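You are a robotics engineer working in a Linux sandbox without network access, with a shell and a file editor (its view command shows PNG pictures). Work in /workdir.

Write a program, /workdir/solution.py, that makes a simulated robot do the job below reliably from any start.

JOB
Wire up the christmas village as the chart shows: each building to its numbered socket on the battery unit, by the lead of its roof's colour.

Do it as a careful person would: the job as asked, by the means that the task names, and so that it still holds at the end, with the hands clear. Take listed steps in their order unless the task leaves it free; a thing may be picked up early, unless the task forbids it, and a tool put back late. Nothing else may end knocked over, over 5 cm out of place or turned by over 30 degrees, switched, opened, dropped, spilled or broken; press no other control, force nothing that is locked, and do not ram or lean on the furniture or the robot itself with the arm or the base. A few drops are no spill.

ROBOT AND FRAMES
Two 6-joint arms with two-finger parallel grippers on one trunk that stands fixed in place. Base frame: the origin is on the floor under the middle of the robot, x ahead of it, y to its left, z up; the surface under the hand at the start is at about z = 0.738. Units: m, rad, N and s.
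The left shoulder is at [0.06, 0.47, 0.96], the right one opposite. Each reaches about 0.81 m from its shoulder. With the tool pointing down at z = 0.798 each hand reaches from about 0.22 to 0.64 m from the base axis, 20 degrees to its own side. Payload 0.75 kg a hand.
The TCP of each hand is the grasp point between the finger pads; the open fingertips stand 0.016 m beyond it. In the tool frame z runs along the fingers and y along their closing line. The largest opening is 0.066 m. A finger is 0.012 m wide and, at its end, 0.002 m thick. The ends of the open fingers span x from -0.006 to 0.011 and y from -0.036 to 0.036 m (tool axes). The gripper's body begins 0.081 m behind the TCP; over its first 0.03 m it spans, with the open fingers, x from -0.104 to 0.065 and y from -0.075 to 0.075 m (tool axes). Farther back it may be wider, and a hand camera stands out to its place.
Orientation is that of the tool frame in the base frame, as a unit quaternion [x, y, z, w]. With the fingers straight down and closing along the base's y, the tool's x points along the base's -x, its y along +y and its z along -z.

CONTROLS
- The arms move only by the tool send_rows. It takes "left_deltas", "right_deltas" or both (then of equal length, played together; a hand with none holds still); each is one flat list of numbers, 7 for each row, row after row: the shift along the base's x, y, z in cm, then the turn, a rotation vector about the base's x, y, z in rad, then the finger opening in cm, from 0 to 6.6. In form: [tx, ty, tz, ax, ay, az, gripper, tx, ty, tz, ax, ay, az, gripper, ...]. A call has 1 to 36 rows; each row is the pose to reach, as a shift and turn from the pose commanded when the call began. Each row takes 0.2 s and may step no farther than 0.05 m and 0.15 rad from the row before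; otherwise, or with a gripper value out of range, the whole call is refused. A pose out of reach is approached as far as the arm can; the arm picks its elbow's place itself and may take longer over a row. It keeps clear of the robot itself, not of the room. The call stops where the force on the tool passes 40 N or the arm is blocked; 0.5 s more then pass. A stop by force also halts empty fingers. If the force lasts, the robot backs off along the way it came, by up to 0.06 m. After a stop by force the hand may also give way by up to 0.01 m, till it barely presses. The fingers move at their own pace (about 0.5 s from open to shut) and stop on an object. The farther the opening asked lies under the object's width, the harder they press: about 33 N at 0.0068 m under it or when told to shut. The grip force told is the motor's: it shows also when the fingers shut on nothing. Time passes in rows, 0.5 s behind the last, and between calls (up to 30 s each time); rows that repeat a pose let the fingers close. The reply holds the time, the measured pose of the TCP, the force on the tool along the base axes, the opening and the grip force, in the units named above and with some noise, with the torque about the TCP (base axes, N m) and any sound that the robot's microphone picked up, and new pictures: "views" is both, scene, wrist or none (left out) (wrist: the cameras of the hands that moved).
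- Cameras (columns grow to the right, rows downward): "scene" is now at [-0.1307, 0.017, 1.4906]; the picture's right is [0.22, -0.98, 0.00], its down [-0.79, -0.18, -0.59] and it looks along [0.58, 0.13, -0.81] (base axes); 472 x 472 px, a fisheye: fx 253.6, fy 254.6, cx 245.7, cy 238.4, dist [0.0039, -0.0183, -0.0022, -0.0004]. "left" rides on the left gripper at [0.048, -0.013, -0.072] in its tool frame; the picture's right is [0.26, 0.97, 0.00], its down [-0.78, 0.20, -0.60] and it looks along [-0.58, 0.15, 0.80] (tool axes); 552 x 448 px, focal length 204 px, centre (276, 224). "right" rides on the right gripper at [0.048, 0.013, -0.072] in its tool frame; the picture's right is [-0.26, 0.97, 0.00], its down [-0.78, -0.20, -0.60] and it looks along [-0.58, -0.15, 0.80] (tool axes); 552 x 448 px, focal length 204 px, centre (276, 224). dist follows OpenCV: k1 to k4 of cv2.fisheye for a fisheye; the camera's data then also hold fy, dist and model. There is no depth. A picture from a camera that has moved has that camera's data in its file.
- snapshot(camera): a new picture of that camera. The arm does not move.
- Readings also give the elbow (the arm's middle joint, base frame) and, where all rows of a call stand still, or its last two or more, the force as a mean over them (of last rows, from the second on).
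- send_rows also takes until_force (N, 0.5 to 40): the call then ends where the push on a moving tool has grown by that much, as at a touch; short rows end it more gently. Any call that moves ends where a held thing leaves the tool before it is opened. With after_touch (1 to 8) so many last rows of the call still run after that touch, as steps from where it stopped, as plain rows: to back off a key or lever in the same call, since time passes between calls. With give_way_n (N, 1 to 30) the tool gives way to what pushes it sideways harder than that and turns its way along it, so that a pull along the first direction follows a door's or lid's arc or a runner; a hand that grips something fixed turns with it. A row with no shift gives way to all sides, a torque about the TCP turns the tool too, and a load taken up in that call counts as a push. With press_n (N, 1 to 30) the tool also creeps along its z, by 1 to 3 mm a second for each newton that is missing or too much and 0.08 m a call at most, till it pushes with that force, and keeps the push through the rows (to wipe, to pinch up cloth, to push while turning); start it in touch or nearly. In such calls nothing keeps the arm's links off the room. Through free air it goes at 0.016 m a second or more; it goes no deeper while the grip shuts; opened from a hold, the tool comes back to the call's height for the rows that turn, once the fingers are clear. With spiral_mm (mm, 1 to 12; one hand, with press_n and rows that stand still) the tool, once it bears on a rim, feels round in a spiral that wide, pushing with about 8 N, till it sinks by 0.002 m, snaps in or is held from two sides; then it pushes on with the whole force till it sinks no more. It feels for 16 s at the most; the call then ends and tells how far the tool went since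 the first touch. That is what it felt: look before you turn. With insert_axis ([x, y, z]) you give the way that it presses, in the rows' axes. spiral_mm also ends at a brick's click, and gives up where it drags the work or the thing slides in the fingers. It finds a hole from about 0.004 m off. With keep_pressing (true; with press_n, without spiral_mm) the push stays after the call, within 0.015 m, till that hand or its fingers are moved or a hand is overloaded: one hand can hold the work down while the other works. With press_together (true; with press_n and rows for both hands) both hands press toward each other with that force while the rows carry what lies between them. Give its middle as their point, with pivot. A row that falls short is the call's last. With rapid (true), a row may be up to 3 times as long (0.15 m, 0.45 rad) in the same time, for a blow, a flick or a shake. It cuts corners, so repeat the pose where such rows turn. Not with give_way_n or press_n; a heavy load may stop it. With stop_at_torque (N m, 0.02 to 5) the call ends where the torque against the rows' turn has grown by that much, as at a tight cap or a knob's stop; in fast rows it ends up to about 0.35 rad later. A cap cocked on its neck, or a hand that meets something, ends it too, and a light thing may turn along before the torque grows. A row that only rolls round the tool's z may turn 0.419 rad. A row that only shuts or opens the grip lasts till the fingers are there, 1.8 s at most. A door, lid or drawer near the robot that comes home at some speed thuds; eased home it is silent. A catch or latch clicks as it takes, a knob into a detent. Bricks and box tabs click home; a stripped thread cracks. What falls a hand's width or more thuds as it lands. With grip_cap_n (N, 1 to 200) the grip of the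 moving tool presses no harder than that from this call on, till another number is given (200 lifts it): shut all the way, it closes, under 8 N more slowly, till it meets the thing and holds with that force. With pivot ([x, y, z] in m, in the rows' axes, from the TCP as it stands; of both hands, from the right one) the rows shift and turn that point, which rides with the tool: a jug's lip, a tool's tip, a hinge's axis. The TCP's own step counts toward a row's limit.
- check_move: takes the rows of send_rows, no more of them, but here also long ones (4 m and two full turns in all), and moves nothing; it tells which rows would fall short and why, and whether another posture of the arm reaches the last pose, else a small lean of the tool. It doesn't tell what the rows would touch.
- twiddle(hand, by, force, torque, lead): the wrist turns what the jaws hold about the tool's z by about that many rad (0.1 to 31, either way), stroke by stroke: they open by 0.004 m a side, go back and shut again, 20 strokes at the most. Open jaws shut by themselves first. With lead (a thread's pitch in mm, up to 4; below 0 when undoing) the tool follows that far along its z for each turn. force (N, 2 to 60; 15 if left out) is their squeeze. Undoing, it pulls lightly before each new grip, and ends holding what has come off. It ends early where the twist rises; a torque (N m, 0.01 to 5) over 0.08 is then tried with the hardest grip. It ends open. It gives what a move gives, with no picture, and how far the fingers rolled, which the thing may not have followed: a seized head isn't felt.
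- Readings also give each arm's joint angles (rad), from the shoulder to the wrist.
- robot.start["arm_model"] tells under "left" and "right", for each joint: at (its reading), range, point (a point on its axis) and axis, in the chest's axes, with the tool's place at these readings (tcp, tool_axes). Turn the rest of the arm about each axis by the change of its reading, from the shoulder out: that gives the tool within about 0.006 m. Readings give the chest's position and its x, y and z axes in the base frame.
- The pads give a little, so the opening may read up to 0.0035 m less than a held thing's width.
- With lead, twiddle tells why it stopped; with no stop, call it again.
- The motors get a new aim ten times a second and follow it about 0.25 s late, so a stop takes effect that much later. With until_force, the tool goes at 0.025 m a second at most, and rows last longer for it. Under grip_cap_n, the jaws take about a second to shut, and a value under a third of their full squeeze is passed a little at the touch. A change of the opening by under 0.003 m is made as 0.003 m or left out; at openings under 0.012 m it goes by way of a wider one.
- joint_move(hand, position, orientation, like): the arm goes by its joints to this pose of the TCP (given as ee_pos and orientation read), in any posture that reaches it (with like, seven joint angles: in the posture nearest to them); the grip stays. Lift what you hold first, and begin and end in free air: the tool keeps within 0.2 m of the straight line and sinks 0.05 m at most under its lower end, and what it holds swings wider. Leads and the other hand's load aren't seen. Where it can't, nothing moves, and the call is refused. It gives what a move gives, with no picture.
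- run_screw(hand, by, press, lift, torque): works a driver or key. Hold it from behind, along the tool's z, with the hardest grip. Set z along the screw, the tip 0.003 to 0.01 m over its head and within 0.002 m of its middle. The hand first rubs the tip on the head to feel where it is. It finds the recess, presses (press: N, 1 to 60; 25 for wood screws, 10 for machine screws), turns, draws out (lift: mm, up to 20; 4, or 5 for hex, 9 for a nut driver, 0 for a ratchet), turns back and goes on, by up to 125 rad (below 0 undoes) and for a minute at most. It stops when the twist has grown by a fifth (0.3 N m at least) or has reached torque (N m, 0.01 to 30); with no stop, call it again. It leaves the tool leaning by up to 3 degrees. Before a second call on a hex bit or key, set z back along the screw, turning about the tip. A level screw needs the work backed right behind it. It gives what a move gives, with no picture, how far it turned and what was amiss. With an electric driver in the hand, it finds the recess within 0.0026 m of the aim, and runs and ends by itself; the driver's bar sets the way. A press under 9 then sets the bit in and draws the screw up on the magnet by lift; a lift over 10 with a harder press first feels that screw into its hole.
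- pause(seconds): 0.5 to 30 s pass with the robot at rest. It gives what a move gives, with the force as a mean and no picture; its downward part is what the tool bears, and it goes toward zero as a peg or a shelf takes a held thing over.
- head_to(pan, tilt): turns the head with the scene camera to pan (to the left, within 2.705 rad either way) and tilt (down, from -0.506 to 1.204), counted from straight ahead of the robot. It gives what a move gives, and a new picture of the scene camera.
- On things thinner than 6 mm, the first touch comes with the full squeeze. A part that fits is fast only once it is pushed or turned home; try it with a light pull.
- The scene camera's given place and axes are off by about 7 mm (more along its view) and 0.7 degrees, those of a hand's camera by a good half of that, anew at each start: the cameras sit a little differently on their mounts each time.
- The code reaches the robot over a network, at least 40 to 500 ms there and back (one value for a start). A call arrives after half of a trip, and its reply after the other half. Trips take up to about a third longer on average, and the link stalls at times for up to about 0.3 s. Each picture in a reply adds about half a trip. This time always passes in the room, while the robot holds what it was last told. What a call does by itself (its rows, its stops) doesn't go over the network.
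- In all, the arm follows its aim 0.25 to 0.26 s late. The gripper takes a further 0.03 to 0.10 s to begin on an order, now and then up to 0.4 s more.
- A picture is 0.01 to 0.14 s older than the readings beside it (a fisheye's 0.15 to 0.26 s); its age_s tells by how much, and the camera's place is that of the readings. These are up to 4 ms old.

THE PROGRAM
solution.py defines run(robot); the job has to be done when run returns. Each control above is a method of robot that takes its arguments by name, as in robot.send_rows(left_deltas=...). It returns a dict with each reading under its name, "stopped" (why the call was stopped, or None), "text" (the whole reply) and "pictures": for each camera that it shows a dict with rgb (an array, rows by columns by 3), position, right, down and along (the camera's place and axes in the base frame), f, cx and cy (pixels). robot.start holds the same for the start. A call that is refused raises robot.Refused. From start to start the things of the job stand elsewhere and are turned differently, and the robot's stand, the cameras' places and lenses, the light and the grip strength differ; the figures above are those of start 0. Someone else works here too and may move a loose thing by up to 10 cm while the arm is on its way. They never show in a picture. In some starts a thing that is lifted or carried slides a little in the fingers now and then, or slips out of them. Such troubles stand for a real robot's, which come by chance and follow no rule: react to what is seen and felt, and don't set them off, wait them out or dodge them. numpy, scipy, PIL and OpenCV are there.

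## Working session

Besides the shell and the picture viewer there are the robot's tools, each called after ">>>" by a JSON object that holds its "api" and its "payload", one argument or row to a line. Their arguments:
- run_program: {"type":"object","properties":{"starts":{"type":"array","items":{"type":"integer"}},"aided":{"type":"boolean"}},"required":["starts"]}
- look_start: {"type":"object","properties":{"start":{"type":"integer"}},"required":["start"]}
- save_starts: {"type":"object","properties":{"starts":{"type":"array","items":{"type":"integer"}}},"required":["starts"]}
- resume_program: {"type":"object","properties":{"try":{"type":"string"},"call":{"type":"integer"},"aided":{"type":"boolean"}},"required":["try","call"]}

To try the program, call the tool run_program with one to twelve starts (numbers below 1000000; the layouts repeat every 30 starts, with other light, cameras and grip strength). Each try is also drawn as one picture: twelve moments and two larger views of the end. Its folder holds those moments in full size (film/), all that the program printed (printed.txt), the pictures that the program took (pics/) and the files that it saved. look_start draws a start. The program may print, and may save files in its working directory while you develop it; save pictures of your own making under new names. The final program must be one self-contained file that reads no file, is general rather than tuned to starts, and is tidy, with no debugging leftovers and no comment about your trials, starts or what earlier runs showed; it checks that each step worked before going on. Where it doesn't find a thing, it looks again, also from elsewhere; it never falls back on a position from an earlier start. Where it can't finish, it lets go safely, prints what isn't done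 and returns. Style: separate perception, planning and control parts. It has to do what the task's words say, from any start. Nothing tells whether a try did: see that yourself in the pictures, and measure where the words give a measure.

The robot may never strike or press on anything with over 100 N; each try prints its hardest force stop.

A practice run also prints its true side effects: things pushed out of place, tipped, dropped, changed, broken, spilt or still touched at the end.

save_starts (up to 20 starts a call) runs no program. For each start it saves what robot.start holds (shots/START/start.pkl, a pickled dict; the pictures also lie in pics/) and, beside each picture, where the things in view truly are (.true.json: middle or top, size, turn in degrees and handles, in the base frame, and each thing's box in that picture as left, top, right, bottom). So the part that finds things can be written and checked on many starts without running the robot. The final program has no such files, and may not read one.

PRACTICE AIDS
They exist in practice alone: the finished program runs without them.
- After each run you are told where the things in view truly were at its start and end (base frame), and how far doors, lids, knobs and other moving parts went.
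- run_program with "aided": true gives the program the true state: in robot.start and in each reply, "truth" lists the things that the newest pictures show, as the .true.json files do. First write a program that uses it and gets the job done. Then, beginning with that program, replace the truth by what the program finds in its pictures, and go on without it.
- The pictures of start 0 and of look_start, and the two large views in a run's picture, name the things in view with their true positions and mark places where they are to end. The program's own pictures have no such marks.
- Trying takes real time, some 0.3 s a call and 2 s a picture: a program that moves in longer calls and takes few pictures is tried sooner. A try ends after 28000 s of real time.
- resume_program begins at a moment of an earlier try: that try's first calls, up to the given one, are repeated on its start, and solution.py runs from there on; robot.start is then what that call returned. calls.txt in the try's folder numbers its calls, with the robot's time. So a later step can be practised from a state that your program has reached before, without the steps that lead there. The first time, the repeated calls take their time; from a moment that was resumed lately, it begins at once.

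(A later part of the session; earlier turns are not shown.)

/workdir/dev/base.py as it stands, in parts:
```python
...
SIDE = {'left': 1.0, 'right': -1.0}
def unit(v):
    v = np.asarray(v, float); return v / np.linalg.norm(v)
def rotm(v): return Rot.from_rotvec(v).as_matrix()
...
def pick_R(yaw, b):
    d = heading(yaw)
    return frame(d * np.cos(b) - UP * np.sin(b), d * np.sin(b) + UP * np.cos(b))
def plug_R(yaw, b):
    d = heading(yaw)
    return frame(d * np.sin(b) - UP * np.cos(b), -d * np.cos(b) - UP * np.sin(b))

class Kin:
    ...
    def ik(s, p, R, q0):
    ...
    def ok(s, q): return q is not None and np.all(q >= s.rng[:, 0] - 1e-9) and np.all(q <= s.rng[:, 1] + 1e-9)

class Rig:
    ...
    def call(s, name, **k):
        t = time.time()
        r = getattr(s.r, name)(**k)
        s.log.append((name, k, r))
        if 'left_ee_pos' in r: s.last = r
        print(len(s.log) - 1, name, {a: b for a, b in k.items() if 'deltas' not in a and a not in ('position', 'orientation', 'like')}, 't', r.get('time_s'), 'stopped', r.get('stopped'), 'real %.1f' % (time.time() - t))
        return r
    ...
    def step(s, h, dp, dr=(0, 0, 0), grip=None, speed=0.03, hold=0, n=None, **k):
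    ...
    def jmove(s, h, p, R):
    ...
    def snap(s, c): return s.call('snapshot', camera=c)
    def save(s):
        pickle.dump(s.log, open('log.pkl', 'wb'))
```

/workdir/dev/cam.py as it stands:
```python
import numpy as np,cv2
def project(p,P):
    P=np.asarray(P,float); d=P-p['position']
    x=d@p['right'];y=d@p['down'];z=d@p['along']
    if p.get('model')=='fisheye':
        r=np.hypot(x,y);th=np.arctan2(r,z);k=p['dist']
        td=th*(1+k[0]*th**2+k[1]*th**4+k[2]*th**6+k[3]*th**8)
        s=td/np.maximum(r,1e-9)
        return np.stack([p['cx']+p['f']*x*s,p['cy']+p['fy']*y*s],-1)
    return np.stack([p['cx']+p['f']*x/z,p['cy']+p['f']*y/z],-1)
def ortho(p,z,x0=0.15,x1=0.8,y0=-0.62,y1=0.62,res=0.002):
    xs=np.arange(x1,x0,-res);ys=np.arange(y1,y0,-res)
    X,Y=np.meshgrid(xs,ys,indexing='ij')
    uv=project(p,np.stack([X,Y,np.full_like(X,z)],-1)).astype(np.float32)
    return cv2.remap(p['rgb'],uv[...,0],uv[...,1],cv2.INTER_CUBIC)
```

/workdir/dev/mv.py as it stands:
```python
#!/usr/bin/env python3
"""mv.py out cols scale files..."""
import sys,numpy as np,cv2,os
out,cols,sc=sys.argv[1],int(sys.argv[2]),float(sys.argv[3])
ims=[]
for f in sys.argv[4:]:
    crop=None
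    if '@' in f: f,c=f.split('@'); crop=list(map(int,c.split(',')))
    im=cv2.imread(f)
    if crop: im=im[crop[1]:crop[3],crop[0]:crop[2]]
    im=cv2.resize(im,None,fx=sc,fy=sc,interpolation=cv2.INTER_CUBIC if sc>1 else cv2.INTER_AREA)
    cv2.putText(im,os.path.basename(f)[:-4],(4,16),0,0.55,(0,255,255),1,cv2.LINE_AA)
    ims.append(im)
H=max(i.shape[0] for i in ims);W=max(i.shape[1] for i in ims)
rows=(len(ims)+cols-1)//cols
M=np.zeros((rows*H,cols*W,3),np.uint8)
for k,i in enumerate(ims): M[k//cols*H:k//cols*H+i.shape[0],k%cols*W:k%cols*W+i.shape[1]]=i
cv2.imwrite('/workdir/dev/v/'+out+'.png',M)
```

View /workdir/dev/v/a.png

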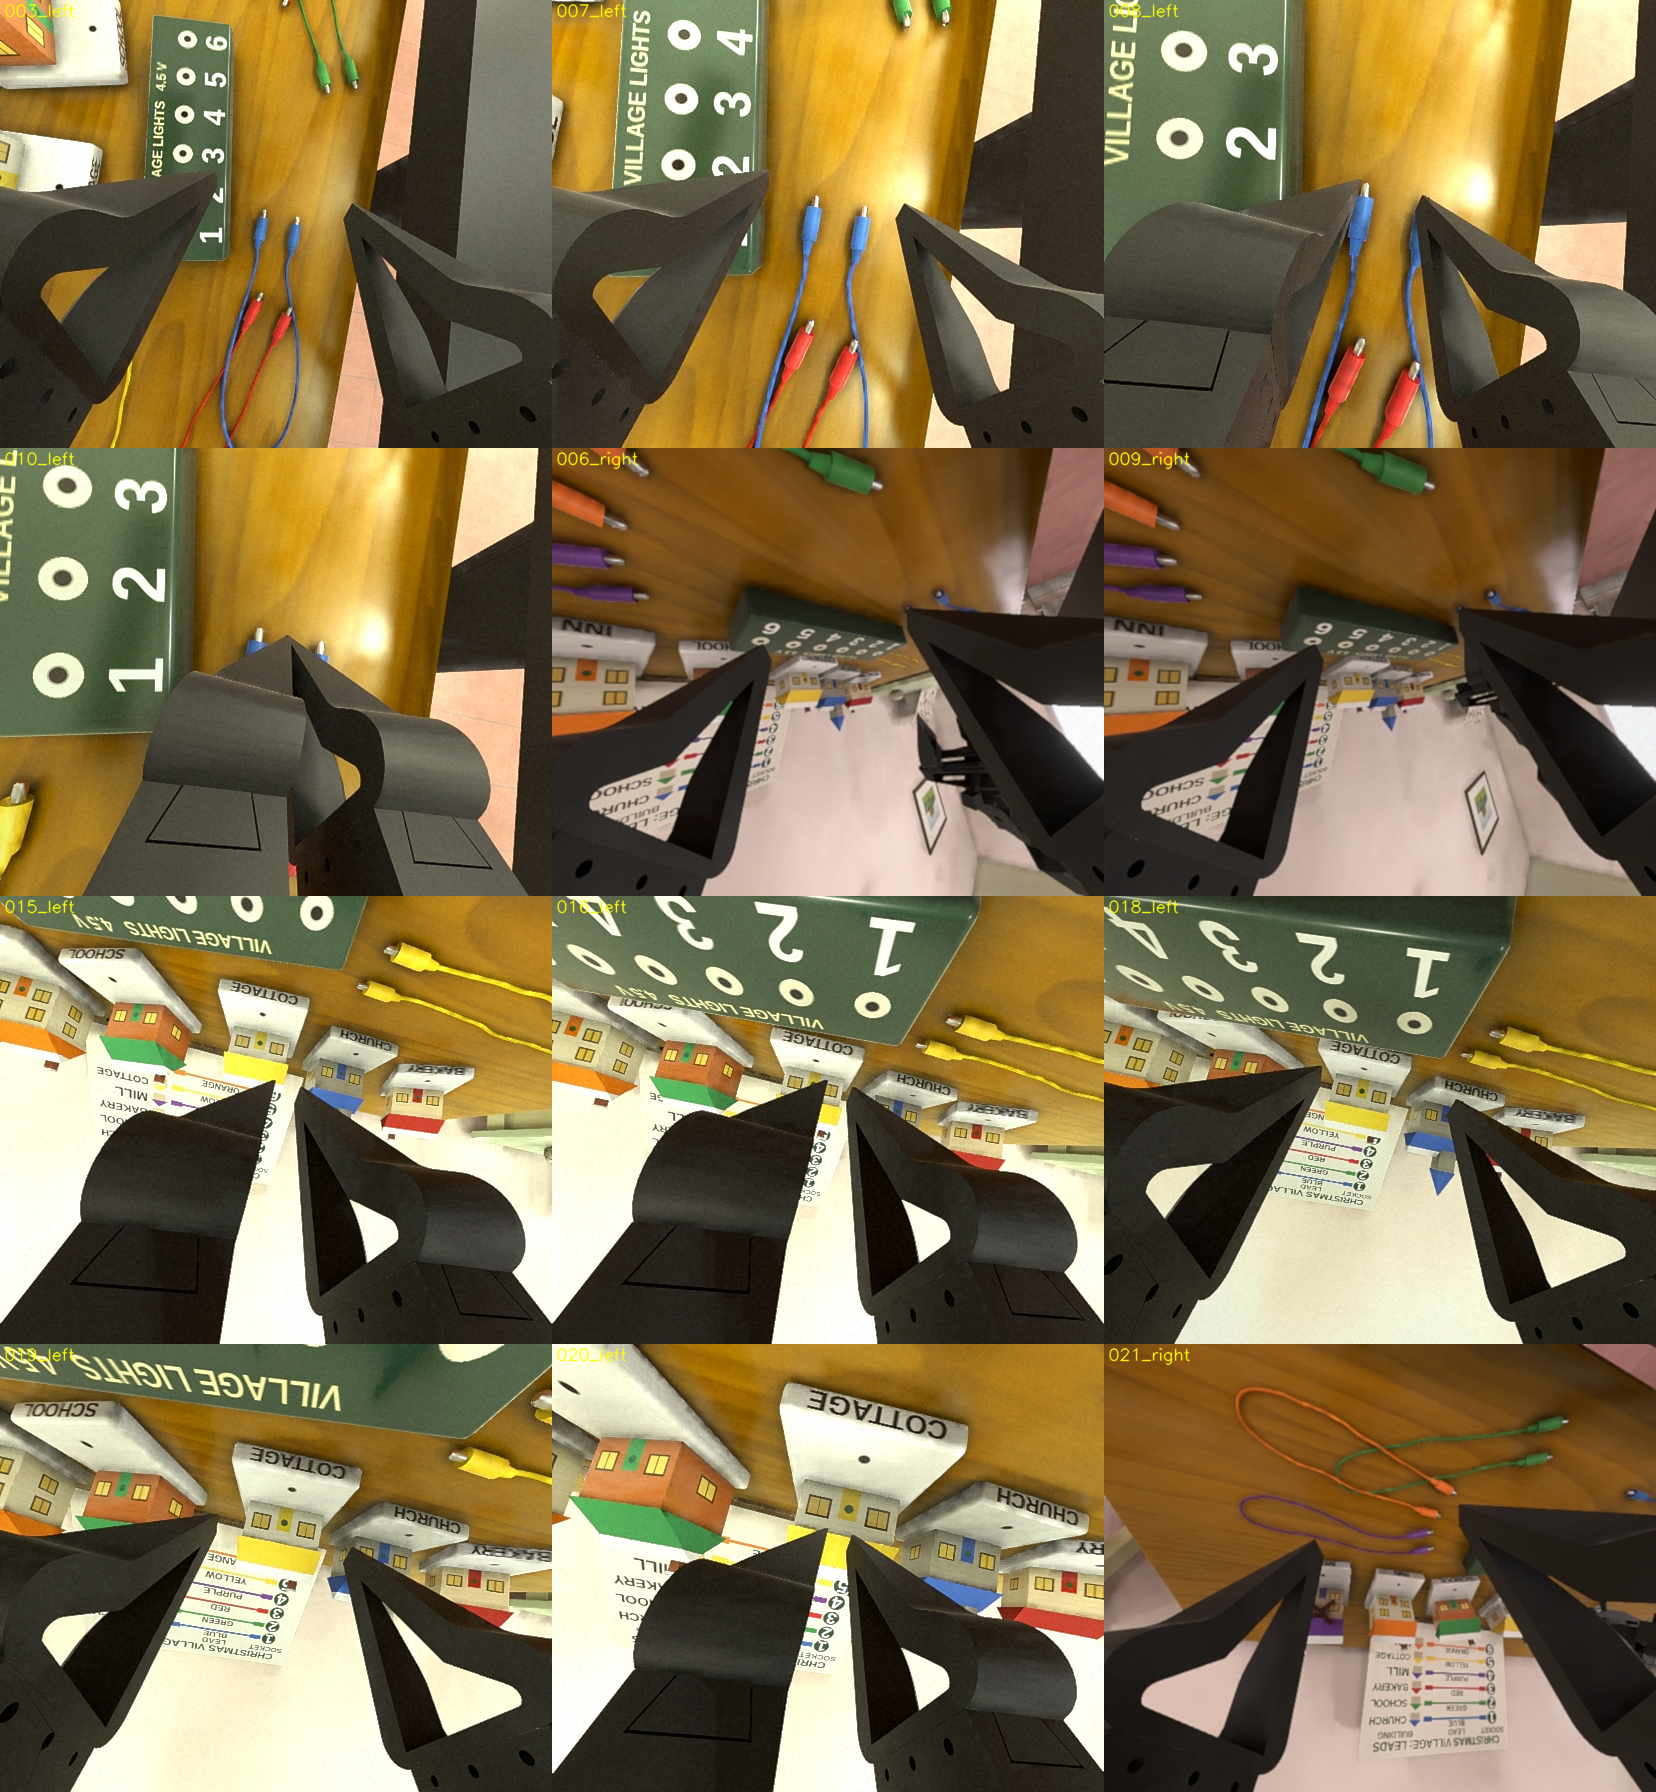

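```bash
cd /workdir && python3 - <<'E'
import json,glob,collections
S=collections.defaultdict(set);P=collections.defaultdict(list)
for s in range(30):
    seen=set()
    for f in glob.glob(f'shots/{s}/pics/*.true.json'):
        for t in json.load(open(f))['things']:
            if 'size' in t:
                S[t['name']].add(tuple(t['size']))
                k=(t['name'],tuple(t['centre']))
                if k not in seen: seen.add(k);P[t['name']].append((*t['centre'],t['yaw'],t['tilt']))
import numpy as np
for k in S:
    a=np.array(P[k]); a[:,3]=(a[:,3]+90)%360
    print(k,S[k],len(a),a.min(0),a.max(0))
E
cat > dev/e2.py <<'E'

def run(robot):
    g = Rig(robot)
    rng = np.random.default_rng(1)
    try:
        park = lambda h: g.jmove(h, [0.30, SIDE[h] * 0.5, 1.05], plug_R(0, np.radians(10)))
        park('left'); park('right')
        r = g.call('head_to', pan=0.0, tilt=0.9)
        g.jmove('left', [0.48, 0.12, 1.10], plug_R(0, np.radians(90)))
        for zz in (1.10, 1.2):
            g.jmove('right', [0.40, -0.08, zz], plug_R(np.radians(90), np.radians(75)))
            g.snap('right')
        g.jmove('left', [0.48, 0.12, 1.10], plug_R(0, np.radians(90)) @ rotm([0, 0, -np.pi / 2]))
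        g.snap('right')
        g.jmove('left', [0.48, 0.12, 1.10], plug_R(0, np.radians(90)) @ rotm([0, 0, np.pi / 2]))
        g.snap('right')
        park('right')
        pic = r['pictures']['scene']
        xs = np.arange(0.3, 0.56, 0.004); ys = np.arange(-0.3, 0.3, 0.004)
        X, Y = np.meshgrid(xs, ys, indexing='ij')
        uv = project(pic, np.stack([X, Y, X * 0 + 0.774], -1)).astype(np.float32)
        im = cv2.remap(pic['rgb'], uv[..., 0], uv[..., 1], cv2.INTER_LINEAR).astype(float)
        m = cv2.blur(((im[..., 1] > im[..., 0] * 0.95) & (im[..., 1] < 100)).astype(float), (61, 21))
        i, j = np.unravel_index(m.argmax(), m.shape)
        B = np.array([xs[i], ys[j], 0.774]); print('battery', B)
        for h in SIDE:
            n = 0
            while n < 36:
                kind = n // 12
                b = np.radians(rng.uniform(25, 65))
                if kind == 0: R = pick_R(-SIDE[h] * np.radians(rng.uniform(30, 130)), b + 0.2)
                elif kind == 1: R = plug_R(-SIDE[h] * np.radians(rng.uniform(-20, 60)), b - 0.1)
                else: R = plug_R(-SIDE[h] * np.radians(rng.uniform(-90, 150)), b - 0.7)
                R = R @ rotm([0, 0, rng.uniform(-.3, .3)])
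                ray = R @ unit([rng.uniform(-0.25, -0.05), SIDE[h] * rng.uniform(-0.2, 0.4), 1])
                cam = B - ray * rng.uniform(0.15, 0.3)
                p = cam - R @ [0.048, -0.013 * SIDE[h], -0.072]
                pts = p + np.array([[x, y, z] for x in (-0.104, 0.065) for y in (-.075, .075) for z in (-0.08, -0.12)] + [[0, .036, .016], [0, -.036, .016]]) @ R.T
                if pts[:, 2].min() < 0.82 or np.any((pts[:, 0] > 0.5) & (pts[:, 2] < 0.94)): continue
                q = g.kin[h].ik(p, R, np.array([0.6, 0.3, 0, 1.5, 0, 0.8, 0]))
                if q is None: continue
                if n % 2:
                    q[4] += np.pi; q[5] *= -1; q[6] += np.pi; q = (q + np.pi) % (2 * np.pi) - np.pi
                if not g.kin[h].ok(q): continue
                try:
                    g.call('joint_move', hand=h, position=[float(x) for x in p], orientation=[float(x) for x in Rot.from_matrix(R).as_quat()], like=[float(x) for x in q])
                except robot.Refused as e:
                    print('refused', e); continue
                g.step(h, [0, 0, 0], views='wrist')
                n += 1
            g.step(h, [0, 0, 0.1])
            park(h)
    finally:
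        g.save()
E
cat dev/base.py dev/cam.py dev/e2.py > solution.py
```

```text
red plug {(0.012, 0.012, 0.046)} 60 [ 2.21e-01 -1.80e-02  7.36e-01  1.06e+02  8.80e+01] [  0.396   0.339   0.755 314.     90.   ]
blue plug {(0.012, 0.012, 0.046)} 60 [2.79e-01 2.90e-02 7.36e-01 2.28e+02 8.80e+01] [  0.471   0.288   0.755 285.     90.   ]
yellow plug {(0.012, 0.012, 0.046)} 60 [4.26e-01 7.80e-02 7.36e-01 2.44e+02 9.00e+01] [  0.568   0.305   0.755 285.     90.   ]
green plug {(0.012, 0.012, 0.046)} 59 [ 0.234 -0.332  0.736 57.    89.   ] [ 3.93e-01 -1.00e-02  7.55e-01  1.25e+02  9.00e+01]
orange plug {(0.012, 0.012, 0.046)} 60 [ 0.247 -0.322  0.736 47.    89.   ] [4.81e-01 3.60e-02 7.55e-01 1.22e+02 9.00e+01]
purple plug {(0.012, 0.012, 0.046)} 1 [ 0.439 -0.304  0.75  65.    90.   ] [ 0.439 -0.304  0.75  65.    90.   ]
```

>>> {"api": "run_program", "payload": {
  "starts": [0,1,2,3],
  "aided": true
}}

```text
start 0: the program ran to its end; ended at 441 s after 161 calls; force stops 0; side effects: none; picture: runs/005_start0/film.png
truly, at the start (base frame, m): red lead middle [0.354, 0.387, 0.74]; red plug middle [0.287, 0.242, 0.744], turned 162.0 degrees; red plug middle [0.323, 0.231, 0.744], turned 162.0 degrees; blue lead middle [0.303, 0.279, 0.741]; blue plug middle [0.289, 0.14, 0.744], turned 178.0 degrees; blue plug middle [0.328, 0.138, 0.744], turned 178.0 degrees; yellow lead middle [0.465, 0.38, 0.74]; yellow plug middle [0.438, 0.239, 0.744], turned 176.0 degrees; yellow plug middle [0.474, 0.236, 0.744], turned 176.0 degrees; green lead middle [0.317, -0.203, 0.74]; green plug middle [0.246, -0.078, 0.744], turned 23.0 degrees; green plug middle [0.281, -0.064, 0.744], turned 23.0 degrees; orange lead middle [0.329, -0.306, 0.741];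 orange plug middle [0.339, -0.164, 0.744], turned -15.0 degrees; orange plug middle [0.38, -0.17, 0.744], turned -5.0 degrees; purple lead middle [0.443, -0.313, 0.74]
truly, at the end (base frame, m): red lead middle [0.354, 0.387, 0.74]; red plug middle [0.287, 0.242, 0.744], turned 162.0 degrees; red plug middle [0.323, 0.231, 0.744], turned 162.0 degrees; blue lead middle [0.303, 0.279, 0.741]; blue plug middle [0.289, 0.14, 0.744], turned 178.0 degrees; blue plug middle [0.328, 0.138, 0.744], turned 178.0 degrees; yellow lead middle [0.465, 0.38, 0.74]; yellow plug middle [0.438, 0.239, 0.744], turned 176.0 degrees; yellow plug middle [0.474, 0.236, 0.744], turned 176.0 degrees; green lead middle [0.317, -0.203, 0.74]; orange lead middle [0.329, -0.306, 0.741]; orange plug middle [0.339, -0.164, 0.744], turned -15.0 degrees; orange plug middle [0.38, -0.17, 0.744], turned -5.0 degrees; purple lead middle [0.443, -0.313, 0.74]; purple plug middle [0.421, -0.168, 0.744], turned 25.0 degrees; purple plug middle [0.455, -0.153, 0.744], turned 25.0 degrees
 right [0.3591, 0.05, 0.8407] F [-2.6, -4.0, -0.2] w 0.066 0.1 q [0.981, 1.002, 0.0, 0.688, -2.932, -1.375, 1.864]
144 joint_move {'hand': 'right'} t 392.8 stopped None real 3.3
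145 send_rows {'views': 'wrist'} t 393.8 stopped None real 1.0
    right [0.3666, -0.0177, 0.9384] F [1.2, 1.6, -1.6] w 0.066 0.1 q [0.958, 0.778, 0.0, 0.773, 0.045, 1.623, -1.595]
146 joint_move {'hand': 'right'} t 398.5 stopped None real 3.0
147 send_rows {'views': 'wrist'} t 399.6 stopped None real 1.0
    right [0.4026, -0.024, 0.9338] F [0.2, 0.3, -1.5] w 0.066 0.1 q [0.784, 0.688, 0.0, 1.005, -2.751, -1.34, 1.62]
148 joint_move {'hand': 'right'} t 404.1 stopped None real 2.8
149 send_rows {'views': 'wrist'} t 405.2 stopped None real 1.2
    right [0.4, 0.03, 0.8699] F [-1.4, -3.2, 1.1] w 0.066 0.0 q [0.913, 0.836, 0.0, 0.923, 0.201, 1.152, -0.401]
150 joint_move {'hand': 'right'} t 410.2 stopped None real 3.0
151 send_rows {'views': 'wrist'} t 411.3 stopped None real 1.0
    right [0.3646, 0.0441, 0.8573] F [-1.2, -2.2, 0.6] w 0.066 0.1 q [0.937, 0.913, 0.0, 0.824, -2.831, -1.288, 1.881]
152 joint_move {'hand': 'right'} t 416.3 stopped None real 3.0
153 send_rows {'views': 'wrist'} t 417.4 stopped None real 0.9
    right [0.3137, 0.049, 0.9255] F [-0.9, -2.0, -0.7] w 0.066 0.1 q [1.114, 0.848, 0.0, 0.686, 0.009, 1.541, -0.304]
154 joint_move {'hand': 'right'} t 422.3 stopped None real 2.9
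155 send_rows {'views': 'wrist'} t 423.3 stopped None real 0.9
    right [0.392, 0.0159, 0.9243] F [-2.5, -3.2, -0.1] w 0.066 0.0 q [0.867, 1.052, 0.0, 0.325, -2.829, -1.751, 1.997]
156 joint_move {'hand': 'right'} t 428.0 stopped None real 2.7
157 send_rows {'views': 'wrist'} t 429.1 stopped None real 1.4
    right [0.4079, 0.013, 0.8578] F [3.1, 4.7, -0.5] w 0.066 0.0 q [0.998, 0.726, 0.0, 1.19, -0.204, 0.881, 0.74]
158 joint_move {'hand': 'right'} t 434.0 stopped None real 2.8
159 send_rows {'views': 'wrist'} t 435.1 stopped None real 0.9
    right [0.4125, 0.0408, 0.9033] F [-3.5, -4.1, -0.4] w 0.066 0.1 q [1.004, 1.021, 0.0, 0.44, 3.025, -1.503, -2.524]
160 send_rows {} t 436.4 stopped None real 0.7
    right [0.4145, 0.0396, 0.9188] F [-1.1, -2.1, 0.5] w 0.066 0.1 q [1.0, 1.07, 0.0, 0.291, 3.025, -1.6, -2.534]
    ik [-0.15 -0.5   0.    2.09  0.03  1.38 -0.15] True
161 joint_move {'hand': 'right'} t 440.8 stopped None real 2.6
    right [0.3013, -0.4983, 1.0462] F [1.5, 0.4, 1.3] w 0.066 0.1 q [-0.138, -0.489, 0.0, 2.091, 0.028, 1.382, -0.154]
    err [ 1.3  1.7 -3.8] [0.18 0.82 0.59]

start 1: the program ran to its end; ended at 431 s after 162 calls; force stops 0; side effects: none; picture: runs/005_start1/film.png
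truly, at the start (base frame, m): red lead middle [0.264, 0.224, 0.743]; red plug middle [0.221, 0.071, 0.747], turned 171.0 degrees; red plug middle [0.258, 0.065, 0.747], turned 171.0 degrees; blue lead middle [0.407, 0.24, 0.743]; blue plug middle [0.353, 0.122, 0.747], turned 138.0 degrees; blue plug middle [0.382, 0.096, 0.747], turned 138.0 degrees; yellow lead middle [0.46, 0.223, 0.743]; yellow plug middle [0.426, 0.083, 0.747], turned 173.0 degrees; yellow plug middle [0.462, 0.078, 0.747], turned 173.0 degrees; green lead middle [0.29, -0.464, 0.743]; green plug middle [0.234, -0.332, 0.747], turned 16.0 degrees; green plug middle [0.27, -0.321, 0.747], turned 16.0 degrees; orange lead middle [0.351, -0.429, 0.743]; orange plug middle [0.322, -0.288, 0.747], turned 4.0 degrees; orange plug middle [0.359, -0.286, 0.747], turned 1.0 degrees; purple lead middle [0.384, -0.487, 0.744]
truly, at the end (base frame, m): red lead middle [0.264, 0.224, 0.743]; red plug middle [0.221, 0.071, 0.747], turned 171.0 degrees; red plug middle [0.258, 0.065, 0.747], turned 171.0 degrees; blue lead middle [0.407, 0.24, 0.743]; yellow lead middle [0.46, 0.223, 0.743]; green lead middle [0.29, -0.464, 0.743]; green plug middle [0.234, -0.332, 0.747], turned 16.0 degrees; green plug middle [0.27, -0.321, 0.747], turned 16.0 degrees; orange lead middle [0.351, -0.429, 0.743]; orange plug middle [0.322, -0.288, 0.747], turned 4.0 degrees; orange plug middle [0.359, -0.286, 0.747], turned 1.0 degrees; purple lead middle [0.384, -0.487, 0.744]; purple plug middle [0.4, -0.344, 0.747], turned -12.0 degrees; purple plug middle [0.438, -0.325, 0.747], turned -12.0 degrees; model mill middle [0.54, -0.484, 0.805], turned -75.0 degrees; model inn middle [0.537, -0.333, 0.801], turned -91.0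 degrees
8686] F [1.4, 1.2, -1.2] w 0.066 0.1 q [0.831, 0.276, 0.0, 1.937, 2.969, -0.546, -2.538]
144 joint_move {'hand': 'right'} t 383.3 stopped None real 2.7
145 send_rows {'views': 'wrist'} t 384.4 stopped None real 1.0
    right [0.3657, -0.0909, 0.8889] F [-1.8, -2.1, -0.2] w 0.066 0.0 q [0.89, 0.55, 0.0, 1.349, 0.007, 1.267, -1.333]
146 joint_move {'hand': 'right'} t 389.2 stopped None real 3.3
147 send_rows {'views': 'wrist'} t 390.3 stopped None real 1.1
    right [0.4004, -0.0715, 0.9159] F [-3.4, -3.7, -0.7] w 0.066 0.1 q [0.944, 0.846, 0.0, 0.749, 2.925, -1.758, -1.049]
148 joint_move {'hand': 'right'} t 395.1 stopped None real 3.0
149 send_rows {'views': 'wrist'} t 396.1 stopped None real 0.9
    right [0.4144, -0.1147, 0.9249] F [-3.3, -3.3, -1.3] w 0.066 0.1 q [0.782, 0.571, 0.0, 1.189, 0.01, 1.408, 1.772]
150 joint_move {'hand': 'right'} t 401.0 stopped None real 3.0
151 send_rows {'views': 'wrist'} t 402.1 stopped None real 1.2
    right [0.3696, -0.1129, 0.8902] F [-0.6, 0.2, -0.8] w 0.066 0.0 q [0.681, 0.473, 0.0, 1.539, -2.67, -1.15, 1.777]
152 joint_move {'hand': 'right'} t 406.3 stopped None real 2.5
153 send_rows {'views': 'wrist'} t 407.3 stopped None real 0.9
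    right [0.3371, -0.0863, 0.9458] F [0.6, -0.6, -1.6] w 0.066 0.0 q [1.012, 0.41, 0.0, 1.393, -0.166, 1.312, 1.353]
154 joint_move {'hand': 'right'} t 412.7 stopped None real 3.4
155 send_rows {'views': 'wrist'} t 413.7 stopped None real 0.9
    right [0.3678, -0.0539, 0.8461] F [-0.2, 0.8, -1.8] w 0.066 0.1 q [1.021, 0.642, 0.0, 1.356, 2.882, -1.079, -1.784]
156 joint_move {'hand': 'right'} t 418.0 stopped None real 2.6
157 send_rows {'views': 'wrist'} t 419.0 stopped None real 1.0
    right [0.3328, -0.1773, 0.9504] F [0.8, 1.0, -1.5] w 0.066 0.0 q [0.787, 0.202, 0.0, 1.681, 0.072, 1.283, -1.679]
158 joint_move {'hand': 'right'} t 423.5 stopped None real 2.8
159 send_rows {'views': 'wrist'} t 424.6 stopped None real 1.3
    right [0.3505, -0.0609, 0.8752] F [-2.0, -3.4, 0.6] w 0.066 0.0 q [0.998, 0.534, 0.0, 1.429, 3.014, -1.079, -2.634]
160 send_rows {} t 426.4 stopped None real 1.0
    right [0.3517, -0.0586, 0.9615] F [-0.1, -0.1, -0.7] w 0.066 0.0 q [0.998, 0.478, 0.0, 1.225, 3.028, -1.361, -2.669]
    ik [-0.15 -0.5   0.    2.09  0.03  1.38 -0.15] True
161 joint_move {'hand': 'right'} t 430.9 stopped None real 2.7
    right [0.3013, -0.4979, 1.0466] F [2.1, -0.5, 1.1] w 0.066 0.0 q [-0.134, -0.492, 0.0, 2.093, 0.024, 1.379, -0.148]
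    err [ 1.3  2.1 -3.4] [-0.04  0.48  0.46]

start 2: the program ran to its end; ended at 385 s after 161 calls; force stops 0; side effects: none; picture: runs/005_start2/film.png
truly, at the start (base frame, m): red lead middle [0.239, 0.278, 0.714]; red plug middle [0.289, 0.131, 0.736], turned -151.0 degrees; red plug middle [0.323, 0.15, 0.736], turned -151.0 degrees; blue lead middle [0.423, 0.413, 0.732]; blue plug middle [0.393, 0.272, 0.736], turned 174.0 degrees; blue plug middle [0.431, 0.269, 0.736], turned 176.0 degrees; yellow lead middle [0.494, 0.394, 0.732]; yellow plug middle [0.484, 0.25, 0.736], turned -173.0 degrees; yellow plug middle [0.521, 0.252, 0.736], turned -172.0 degrees; green lead middle [0.327, -0.264, 0.732]; green plug middle [0.305, -0.122, 0.736], turned 2.0 degrees; green plug middle [0.342, -0.121, 0.736], turned 2.0 degrees; orange lead middle [0.47, -0.257, 0.732]; orange plug middle [0.443, -0.115, 0.736], turned 3.0 degrees; orange plug middle [0.481, -0.113, 0.736], turned 3.0 degrees; purple lead middle [0.556, -0.269, 0.732]
truly, at the end (base frame, m): red lead middle [0.239, 0.278, 0.714]; blue lead middle [0.423, 0.413, 0.732]; blue plug middle [0.393, 0.272, 0.736], turned 174.0 degrees; blue plug middle [0.431, 0.269, 0.736], turned 176.0 degrees; yellow lead middle [0.494, 0.394, 0.732]; yellow plug middle [0.484, 0.25, 0.736], turned -173.0 degrees; yellow plug middle [0.521, 0.252, 0.736], turned -172.0 degrees; green lead middle [0.327, -0.264, 0.732]; green plug middle [0.305, -0.122, 0.736], turned 2.0 degrees; green plug middle [0.342, -0.121, 0.736], turned 2.0 degrees; orange lead middle [0.47, -0.257, 0.732]; orange plug middle [0.443, -0.115, 0.736], turned 3.0 degrees; orange plug middle [0.481,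 -0.113, 0.736], turned 3.0 degrees; purple lead middle [0.556, -0.269, 0.732]; purple plug middle [0.517, -0.115, 0.736], turned 7.0 degrees; purple plug middle [0.554, -0.11, 0.736], turned 7.0 degrees
.0098, 0.8521] F [0.1, 0.1, -2.0] w 0.066 0.0 q [0.946, 0.801, 0.0, 1.068, 2.971, -0.929, -2.478]
144 joint_move {'hand': 'right'} t 340.5 stopped None real 2.7
145 send_rows {'views': 'wrist'} t 341.2 stopped None real 0.8
    right [0.3993, -0.0214, 0.9337] F [-0.3, -0.2, -2.0] w 0.066 0.0 q [0.899, 0.904, 0.0, 0.553, 0.068, 1.726, -1.527]
146 joint_move {'hand': 'right'} t 346.7 stopped None real 3.2
147 send_rows {'views': 'wrist'} t 347.5 stopped None real 0.8
    right [0.4151, 0.0598, 0.8982] F [-3.0, -3.4, -0.6] w 0.066 0.1 q [0.944, 0.949, 0.0, 0.616, -3.019, -1.278, 2.829]
148 joint_move {'hand': 'right'} t 351.8 stopped None real 2.9
149 send_rows {'views': 'wrist'} t 352.6 stopped None real 0.8
    right [0.4121, 0.0421, 0.9146] F [-3.4, -4.5, 0.1] w 0.066 0.1 q [0.92, 0.785, 0.0, 0.885, 0.169, 1.126, -0.19]
150 joint_move {'hand': 'right'} t 358.2 stopped None real 3.4
151 send_rows {'views': 'wrist'} t 358.9 stopped None real 1.2
    right [0.394, 0.0067, 0.9019] F [-1.1, 0.8, -1.8] w 0.066 0.1 q [0.902, 0.824, 0.0, 0.82, -2.974, -1.391, -1.047]
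152 joint_move {'hand': 'right'} t 363.6 stopped None real 2.8
153 send_rows {'views': 'wrist'} t 364.3 stopped None real 0.8
    right [0.4354, 0.0078, 0.9778] F [-3.3, -3.7, -1.9] w 0.066 0.0 q [0.864, 0.836, 0.0, 0.557, 0.122, 1.497, -0.314]
154 joint_move {'hand': 'right'} t 369.2 stopped None real 2.9
155 send_rows {'views': 'wrist'} t 369.9 stopped None real 0.8
    right [0.3937, 0.0392, 0.8916] F [-3.3, -5.3, -1.2] w 0.066 0.0 q [0.951, 1.033, 0.0, 0.452, -3.019, -1.55, -0.651]
156 joint_move {'hand': 'right'} t 374.2 stopped None real 2.8
157 send_rows {'views': 'wrist'} t 374.9 stopped None real 0.9
    right [0.4038, 0.0216, 0.938] F [-3.9, -3.8, 0.1] w 0.066 0.0 q [0.953, 0.644, 0.0, 1.065, 0.024, 1.047, -0.237]
158 joint_move {'hand': 'right'} t 379.2 stopped None real 2.7
159 send_rows {'views': 'wrist'} t 379.9 stopped None real 1.2
    right [0.421, 0.0852, 0.8488] F [-2.5, -4.1, 0.7] w 0.066 0.2 q [1.072, 1.196, 0.0, 0.316, 2.875, -1.323, -2.253]
160 send_rows {} t 380.7 stopped None real 0.5
    right [0.4209, 0.0846, 0.8604] F [-2.2, -2.1, -0.7] w 0.066 0.0 q [1.072, 1.204, 0.0, 0.258, 2.876, -1.37, -2.267]
    ik [-0.14 -0.5   0.    2.09  0.03  1.38 -0.15] True
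161 joint_move {'hand': 'right'} t 384.9 stopped None real 2.6
    right [0.3008, -0.499, 1.0467] F [1.4, -0.4, 1.5] w 0.066 0.1 q [-0.141, -0.494, 0.0, 2.093, 0.028, 1.379, -0.148]
    err [ 0.8  1.  -3.3] [0.21 0.48 0.25]

start 3: the program ran to its end; ended at 408 s after 161 calls; force stops 0; side effects: none; picture: runs/005_start3/film.png
truly, at the start (base frame, m): red lead middle [0.368, 0.243, 0.749]; red plug middle [0.279, 0.113, 0.752], turned 150.0 degrees; red plug middle [0.31, 0.094, 0.752], turned 150.0 degrees; blue lead middle [0.406, 0.35, 0.748]; blue plug middle [0.392, 0.206, 0.752], turned -174.0 degrees; blue plug middle [0.439, 0.21, 0.752], turned 175.0 degrees; yellow lead middle [0.509, 0.306, 0.748]; yellow plug middle [0.486, 0.163, 0.752], turned 178.0 degrees; yellow plug middle [0.523, 0.162, 0.752], turned 178.0 degrees; green lead middle [0.286, -0.34, 0.748]; green plug middle [0.312, -0.198, 0.752], turned -18.0 degrees; green plug middle [0.347, -0.21, 0.752], turned -18.0 degrees; orange lead middle [0.38, -0.219, 0.748]; orange plug middle [0.293, -0.103, 0.752], turned 23.0 degrees; orange plug middle [0.328, -0.089, 0.752], turned 23.0 degrees; purple lead middle [0.5, -0.336, 0.748]
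truly, at the end (base frame, m): red lead middle [0.368, 0.243, 0.749]; red plug middle [0.279, 0.113, 0.752], turned 150.0 degrees; red plug middle [0.31, 0.094, 0.752], turned 150.0 degrees; blue lead middle [0.406, 0.35, 0.748]; blue plug middle [0.392, 0.206, 0.752], turned -174.0 degrees; blue plug middle [0.439, 0.21, 0.752], turned 175.0 degrees; yellow lead middle [0.509, 0.306, 0.748]; yellow plug middle [0.486, 0.163, 0.752], turned 178.0 degrees; yellow plug middle [0.523, 0.162, 0.752], turned 178.0 degrees; green lead middle [0.286, -0.34, 0.748]; green plug middle [0.312, -0.198, 0.752], turned -18.0 degrees; green plug middle [0.347, -0.21, 0.752], turned -18.0 degrees; orange lead middle [0.38, -0.219, 0.748]; orange plug middle [0.328, -0.089, 0.752], turned 23.0 degrees; purple lead middle [0.5, -0.336, 0.748]; purple plug middle [0.477, -0.188, 0.752], turned 20.0 degrees
3] F [-1.9, -4.6, 1.1] w 0.0661 0.1 q [1.037, 0.911, 0.0, 0.894, 2.978, -1.382, 1.56]
144 joint_move {'hand': 'right'} t 361.4 stopped None real 2.7
145 send_rows {'views': 'wrist'} t 362.3 stopped None real 1.0
    right [0.4347, -0.0885, 0.9354] F [0.8, 0.3, -2.2] w 0.0661 0.0 q [0.651, 0.611, 0.0, 1.134, 0.405, 1.346, -1.651]
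146 joint_move {'hand': 'right'} t 367.0 stopped None real 3.0
147 send_rows {'views': 'wrist'} t 367.9 stopped None real 0.9
    right [0.4302, -0.0328, 0.8719] F [-3.5, -3.0, 0.1] w 0.0661 0.1 q [0.792, 0.716, 0.0, 1.141, -2.892, -1.082, 2.578]
148 joint_move {'hand': 'right'} t 372.4 stopped None real 2.9
149 send_rows {'views': 'wrist'} t 373.3 stopped None real 1.2
    right [0.4316, -0.0414, 0.9427] F [-4.9, -3.4, -1.4] w 0.0661 0.0 q [0.782, 0.798, 0.0, 0.738, 0.216, 1.557, 1.915]
150 joint_move {'hand': 'right'} t 378.4 stopped None real 3.2
151 send_rows {'views': 'wrist'} t 379.4 stopped None real 0.9
    right [0.4233, -0.048, 0.9253] F [-2.1, -1.0, -0.2] w 0.0661 0.1 q [0.749, 0.819, 0.0, 0.775, -2.827, -1.581, 1.815]
152 joint_move {'hand': 'right'} t 383.7 stopped None real 2.7
153 send_rows {'views': 'wrist'} t 384.6 stopped None real 1.0
    right [0.4401, -0.0508, 0.8601] F [3.0, 3.0, -1.7] w 0.0661 0.1 q [0.874, 0.613, 0.0, 1.393, -0.162, 0.77, 0.625]
154 joint_move {'hand': 'right'} t 389.3 stopped None real 3.0
155 send_rows {'views': 'wrist'} t 390.2 stopped None real 1.0
    right [0.4466, -0.0278, 0.8869] F [-0.5, 0.3, -1.0] w 0.0661 0.1 q [0.892, 0.808, 0.0, 0.901, 3.019, -1.274, -2.613]
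156 joint_move {'hand': 'right'} t 394.7 stopped None real 2.7
157 send_rows {'views': 'wrist'} t 395.6 stopped None real 1.2
    right [0.4015, -0.0108, 0.8573] F [-1.3, -1.6, 0.4] w 0.0661 0.0 q [0.927, 0.942, 0.0, 0.735, 0.012, 1.485, -1.58]
158 joint_move {'hand': 'right'} t 400.6 stopped None real 3.2
159 send_rows {'views': 'wrist'} t 401.4 stopped None real 0.9
    right [0.3939, 0.0531, 0.8649] F [2.0, 4.3, -0.9] w 0.0661 0.0 q [1.056, 1.038, 0.0, 0.538, 2.972, -1.41, -2.403]
160 send_rows {} t 402.6 stopped None real 0.8
    right [0.3944, 0.0523, 0.9211] F [-2.0, -3.8, -0.5] w 0.0661 0.1 q [1.056, 1.059, 0.0, 0.309, 2.972, -1.595, -2.428]
    ik [-0.14 -0.5   0.    2.09  0.03  1.38 -0.15] True
161 joint_move {'hand': 'right'} t 407.5 stopped None real 3.0
    right [0.3015, -0.4984, 1.0463] F [0.9, 0.4, -0.2] w 0.0661 0.1 q [-0.14, -0.489, 0.0, 2.091, 0.028, 1.382, -0.152]
    err [ 1.5  1.6 -3.7] [0.18 0.82 0.59]
```

```bash
cd /workdir; ls -l --time-style=full-iso runs/005_start*/log.pkl; cd runs/005_start0/pics; ls *.png | head -12; ../../../dev/mv.py a 2 1.6 $(ls *_right.png | sed -n 2,5p | sed 's/$/@0,0,552,300/')
```

```text
-rw-r--r-- 1 agent agent 60001838 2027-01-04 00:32:09.301926263 +0000 runs/005_start0/log.pkl
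-rw-r--r-- 1 agent agent 60000855 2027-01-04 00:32:04.901926077 +0000 runs/005_start1/log.pkl
-rw-r--r-- 1 agent agent 60002205 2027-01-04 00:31:38.985924984 +0000 runs/005_start2/log.pkl
-rw-r--r-- 1 agent agent 60002386 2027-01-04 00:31:55.097925664 +0000 runs/005_start3/log.pkl
000_left.png
000_right.png
000_scene.png
003_scene.png
007_right.png
009_right.png
012_right.png
015_right.png
019_left.png
022_left.png
025_left.png
028_left.png
```

View /workdir/dev/v/a.png

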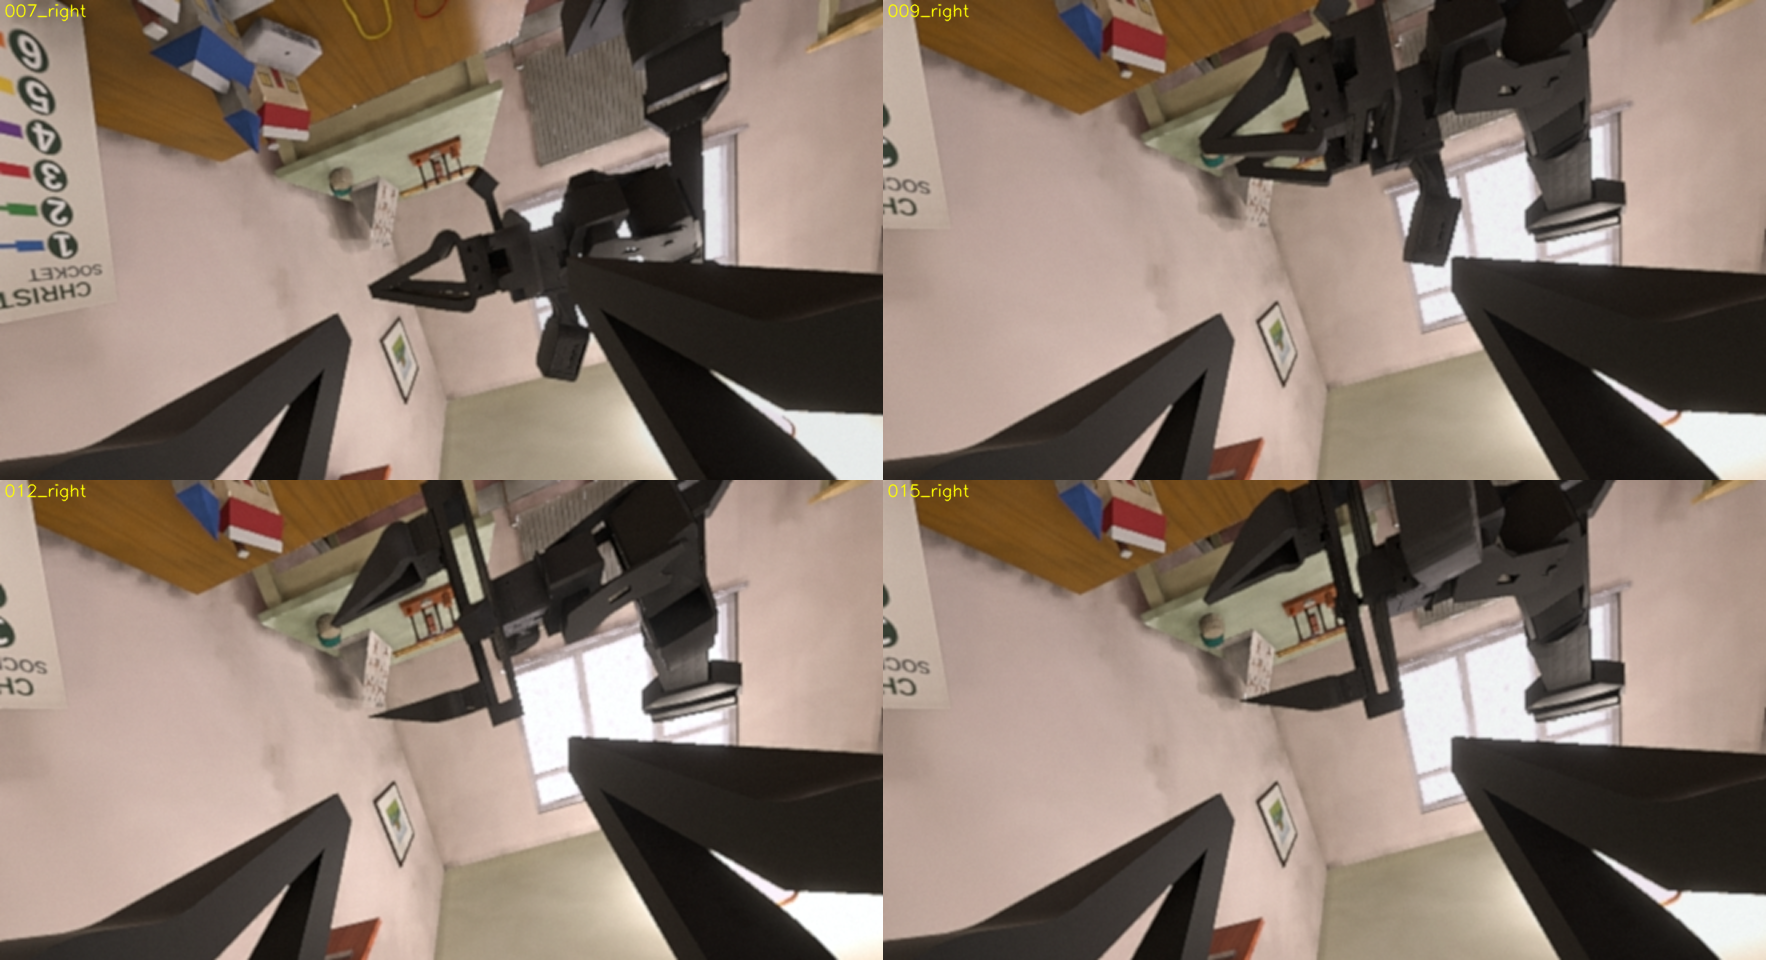

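```bash
cd /workdir && df -h . | tail -1; cat > dev/t.py <<'E'
import sys; sys.path.insert(0,'dev')
from base import *
from cam import *
L=pickle.load(open('runs/005_start0/log.pkl','rb'))
ims=[]
k=0
for i,(n,a,r) in enumerate(L):
    if n=='send_rows' and r.get('pictures'):
        for c,p in r['pictures'].items():
            k+=1
            if k%3: continue
            o=ortho(p,0.774,0.32,0.52,-0.12,0.24,0.001)
            cv2.putText(o,f'{i}',(3,14),0,.5,(255,255,0),1)
            cv2.drawMarker(o,(182,104),(255,0,0))
            ims.append(o[:200,:360])
cv2.imwrite('dev/v/a.png',np.vstack([np.hstack(ims[i:i+4]) for i in range(0,24,4)])[...,::-1])
for s in range(4):
    L=pickle.load(open(f'runs/005_start{s}/log.pkl','rb'))
    T={}
    for n,a,r in L:
        for t in r.get('truth',[]):
            if 'plug' not in t['name'] and 'lead' not in t['name']: T[t['name']]=t
    for t in T.values(): print(s,{k:v for k,v in t.items() if k not in('box','tilt')})
E
python3 dev/t.py
```

```text
/dev/vda        252G  1.9G   80G   3% /
0 {'name': 'battery unit', 'centre': [0.416, 0.058, 0.756], 'size': [0.25, 0.08, 0.036], 'yaw': -82.0, 'foot_top_z': [0.738, 0.774]}
0 {'name': 'model cottage', 'centre': [0.572, 0.131, 0.787], 'size': [0.1, 0.124, 0.098], 'yaw': -87.0, 'foot_top_z': [0.738, 0.836]}
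0 {'name': 'model school', 'centre': [0.576, -0.031, 0.793], 'size': [0.1, 0.124, 0.11], 'yaw': -73.0, 'foot_top_z': [0.738, 0.848]}
0 {'name': 'model church', 'centre': [0.608, 0.262, 0.817], 'size': [0.1, 0.124, 0.158], 'yaw': -94.0, 'foot_top_z': [0.738, 0.896]}
0 {'name': 'model bakery', 'centre': [0.633, 0.416, 0.793], 'size': [0.1, 0.124, 0.11], 'yaw': -68.0, 'foot_top_z': [0.738, 0.848]}
0 {'name': 'model mill', 'centre': [0.575, -0.315, 0.802], 'size': [0.1, 0.124, 0.128], 'yaw': -86.0, 'foot_top_z': [0.738, 0.866]}
0 {'name': 'model inn', 'centre': [0.579, -0.171, 0.798], 'size': [0.1, 0.124, 0.12], 'yaw': -92.0, 'foot_top_z': [0.738, 0.858]}
0 {'name': 'wiring chart', 'centre': [0.789, 0.011, 0.872], 'size': [0.42, 0.19, 0.269], 'yaw': -96.0, 'foot_top_z': [0.738, 1.007]}
1 {'name': 'model church', 'centre': [0.566, 0.085, 0.82], 'size': [0.1, 0.124, 0.158], 'yaw': -95.0, 'foot_top_z': [0.741, 0.899]}
1 {'name': 'battery unit', 'centre': [0.382, -0.113, 0.759], 'size': [0.25, 0.08, 0.036], 'yaw': -80.0, 'foot_top_z': [0.741, 0.777]}
1 {'name': 'model cottage', 'centre': [0.56, -0.08, 0.79], 'size': [0.1, 0.124, 0.098], 'yaw': -96.0, 'foot_top_z': [0.741, 0.839]}
1 {'name': 'model school', 'centre': [0.551, -0.204, 0.796], 'size': [0.1, 0.124, 0.11], 'yaw': -88.0, 'foot_top_z': [0.741, 0.851]}
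1 {'name': 'model bakery', 'centre': [0.564, 0.253, 0.796], 'size': [0.1, 0.124, 0.11], 'yaw': -93.0, 'foot_top_z': [0.741, 0.851]}
1 {'name': 'model mill', 'centre': [0.54, -0.484, 0.805], 'size': [0.1, 0.124, 0.128], 'yaw': -75.0, 'foot_top_z': [0.741, 0.869]}
1 {'name': 'model inn', 'centre': [0.537, -0.333, 0.801], 'size': [0.1, 0.124, 0.12], 'yaw': -91.0, 'foot_top_z': [0.741, 0.861]}
2 {'name': 'battery unit', 'centre': [0.462, 0.058, 0.748], 'size': [0.25, 0.08, 0.036], 'yaw': -100.0, 'foot_top_z': [0.73, 0.766]}
2 {'name': 'model cottage', 'centre': [0.604, 0.167, 0.779], 'size': [0.1, 0.124, 0.098], 'yaw': -83.0, 'foot_top_z': [0.73, 0.828]}
2 {'name': 'model school', 'centre': [0.65, 0.034, 0.785], 'size': [0.1, 0.124, 0.11], 'yaw': -74.0, 'foot_top_z': [0.73, 0.84]}
2 {'name': 'model church', 'centre': [0.618, 0.321, 0.809], 'size': [0.1, 0.124, 0.158], 'yaw': -81.0, 'foot_top_z': [0.73, 0.888]}
2 {'name': 'model inn', 'centre': [0.644, -0.134, 0.79], 'size': [0.1, 0.124, 0.12], 'yaw': -83.0, 'foot_top_z': [0.73, 0.85]}
2 {'name': 'model bakery', 'centre': [0.603, 0.444, 0.785], 'size': [0.1, 0.124, 0.11], 'yaw': -85.0, 'foot_top_z': [0.73, 0.84]}
3 {'name': 'battery unit', 'centre': [0.435, -0.005, 0.764], 'size': [0.25, 0.08, 0.036], 'yaw': -99.0, 'foot_top_z': [0.746, 0.782]}
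3 {'name': 'model cottage', 'centre': [0.602, 0.057, 0.795], 'size': [0.1, 0.124, 0.098], 'yaw': -96.0, 'foot_top_z': [0.746, 0.845]}
3 {'name': 'model school', 'centre': [0.625, -0.078, 0.801], 'size': [0.1, 0.124, 0.11], 'yaw': -92.0, 'foot_top_z': [0.746, 0.857]}
3 {'name': 'model church', 'centre': [0.645, 0.189, 0.825], 'size': [0.1, 0.124, 0.158], 'yaw': -90.0, 'foot_top_z': [0.746, 0.905]}
3 {'name': 'model inn', 'centre': [0.622, -0.224, 0.806], 'size': [0.1, 0.124, 0.12], 'yaw': -91.0, 'foot_top_z': [0.746, 0.867]}
3 {'name': 'model mill', 'centre': [0.619, -0.378, 0.81], 'size': [0.1, 0.124, 0.128], 'yaw': -97.0, 'foot_top_z': [0.746, 0.875]}
3 {'name': 'model bakery', 'centre': [0.701, 0.318, 0.801], 'size': [0.1, 0.124, 0.11], 'yaw': -102.0, 'foot_top_z': [0.746, 0.857]}
```

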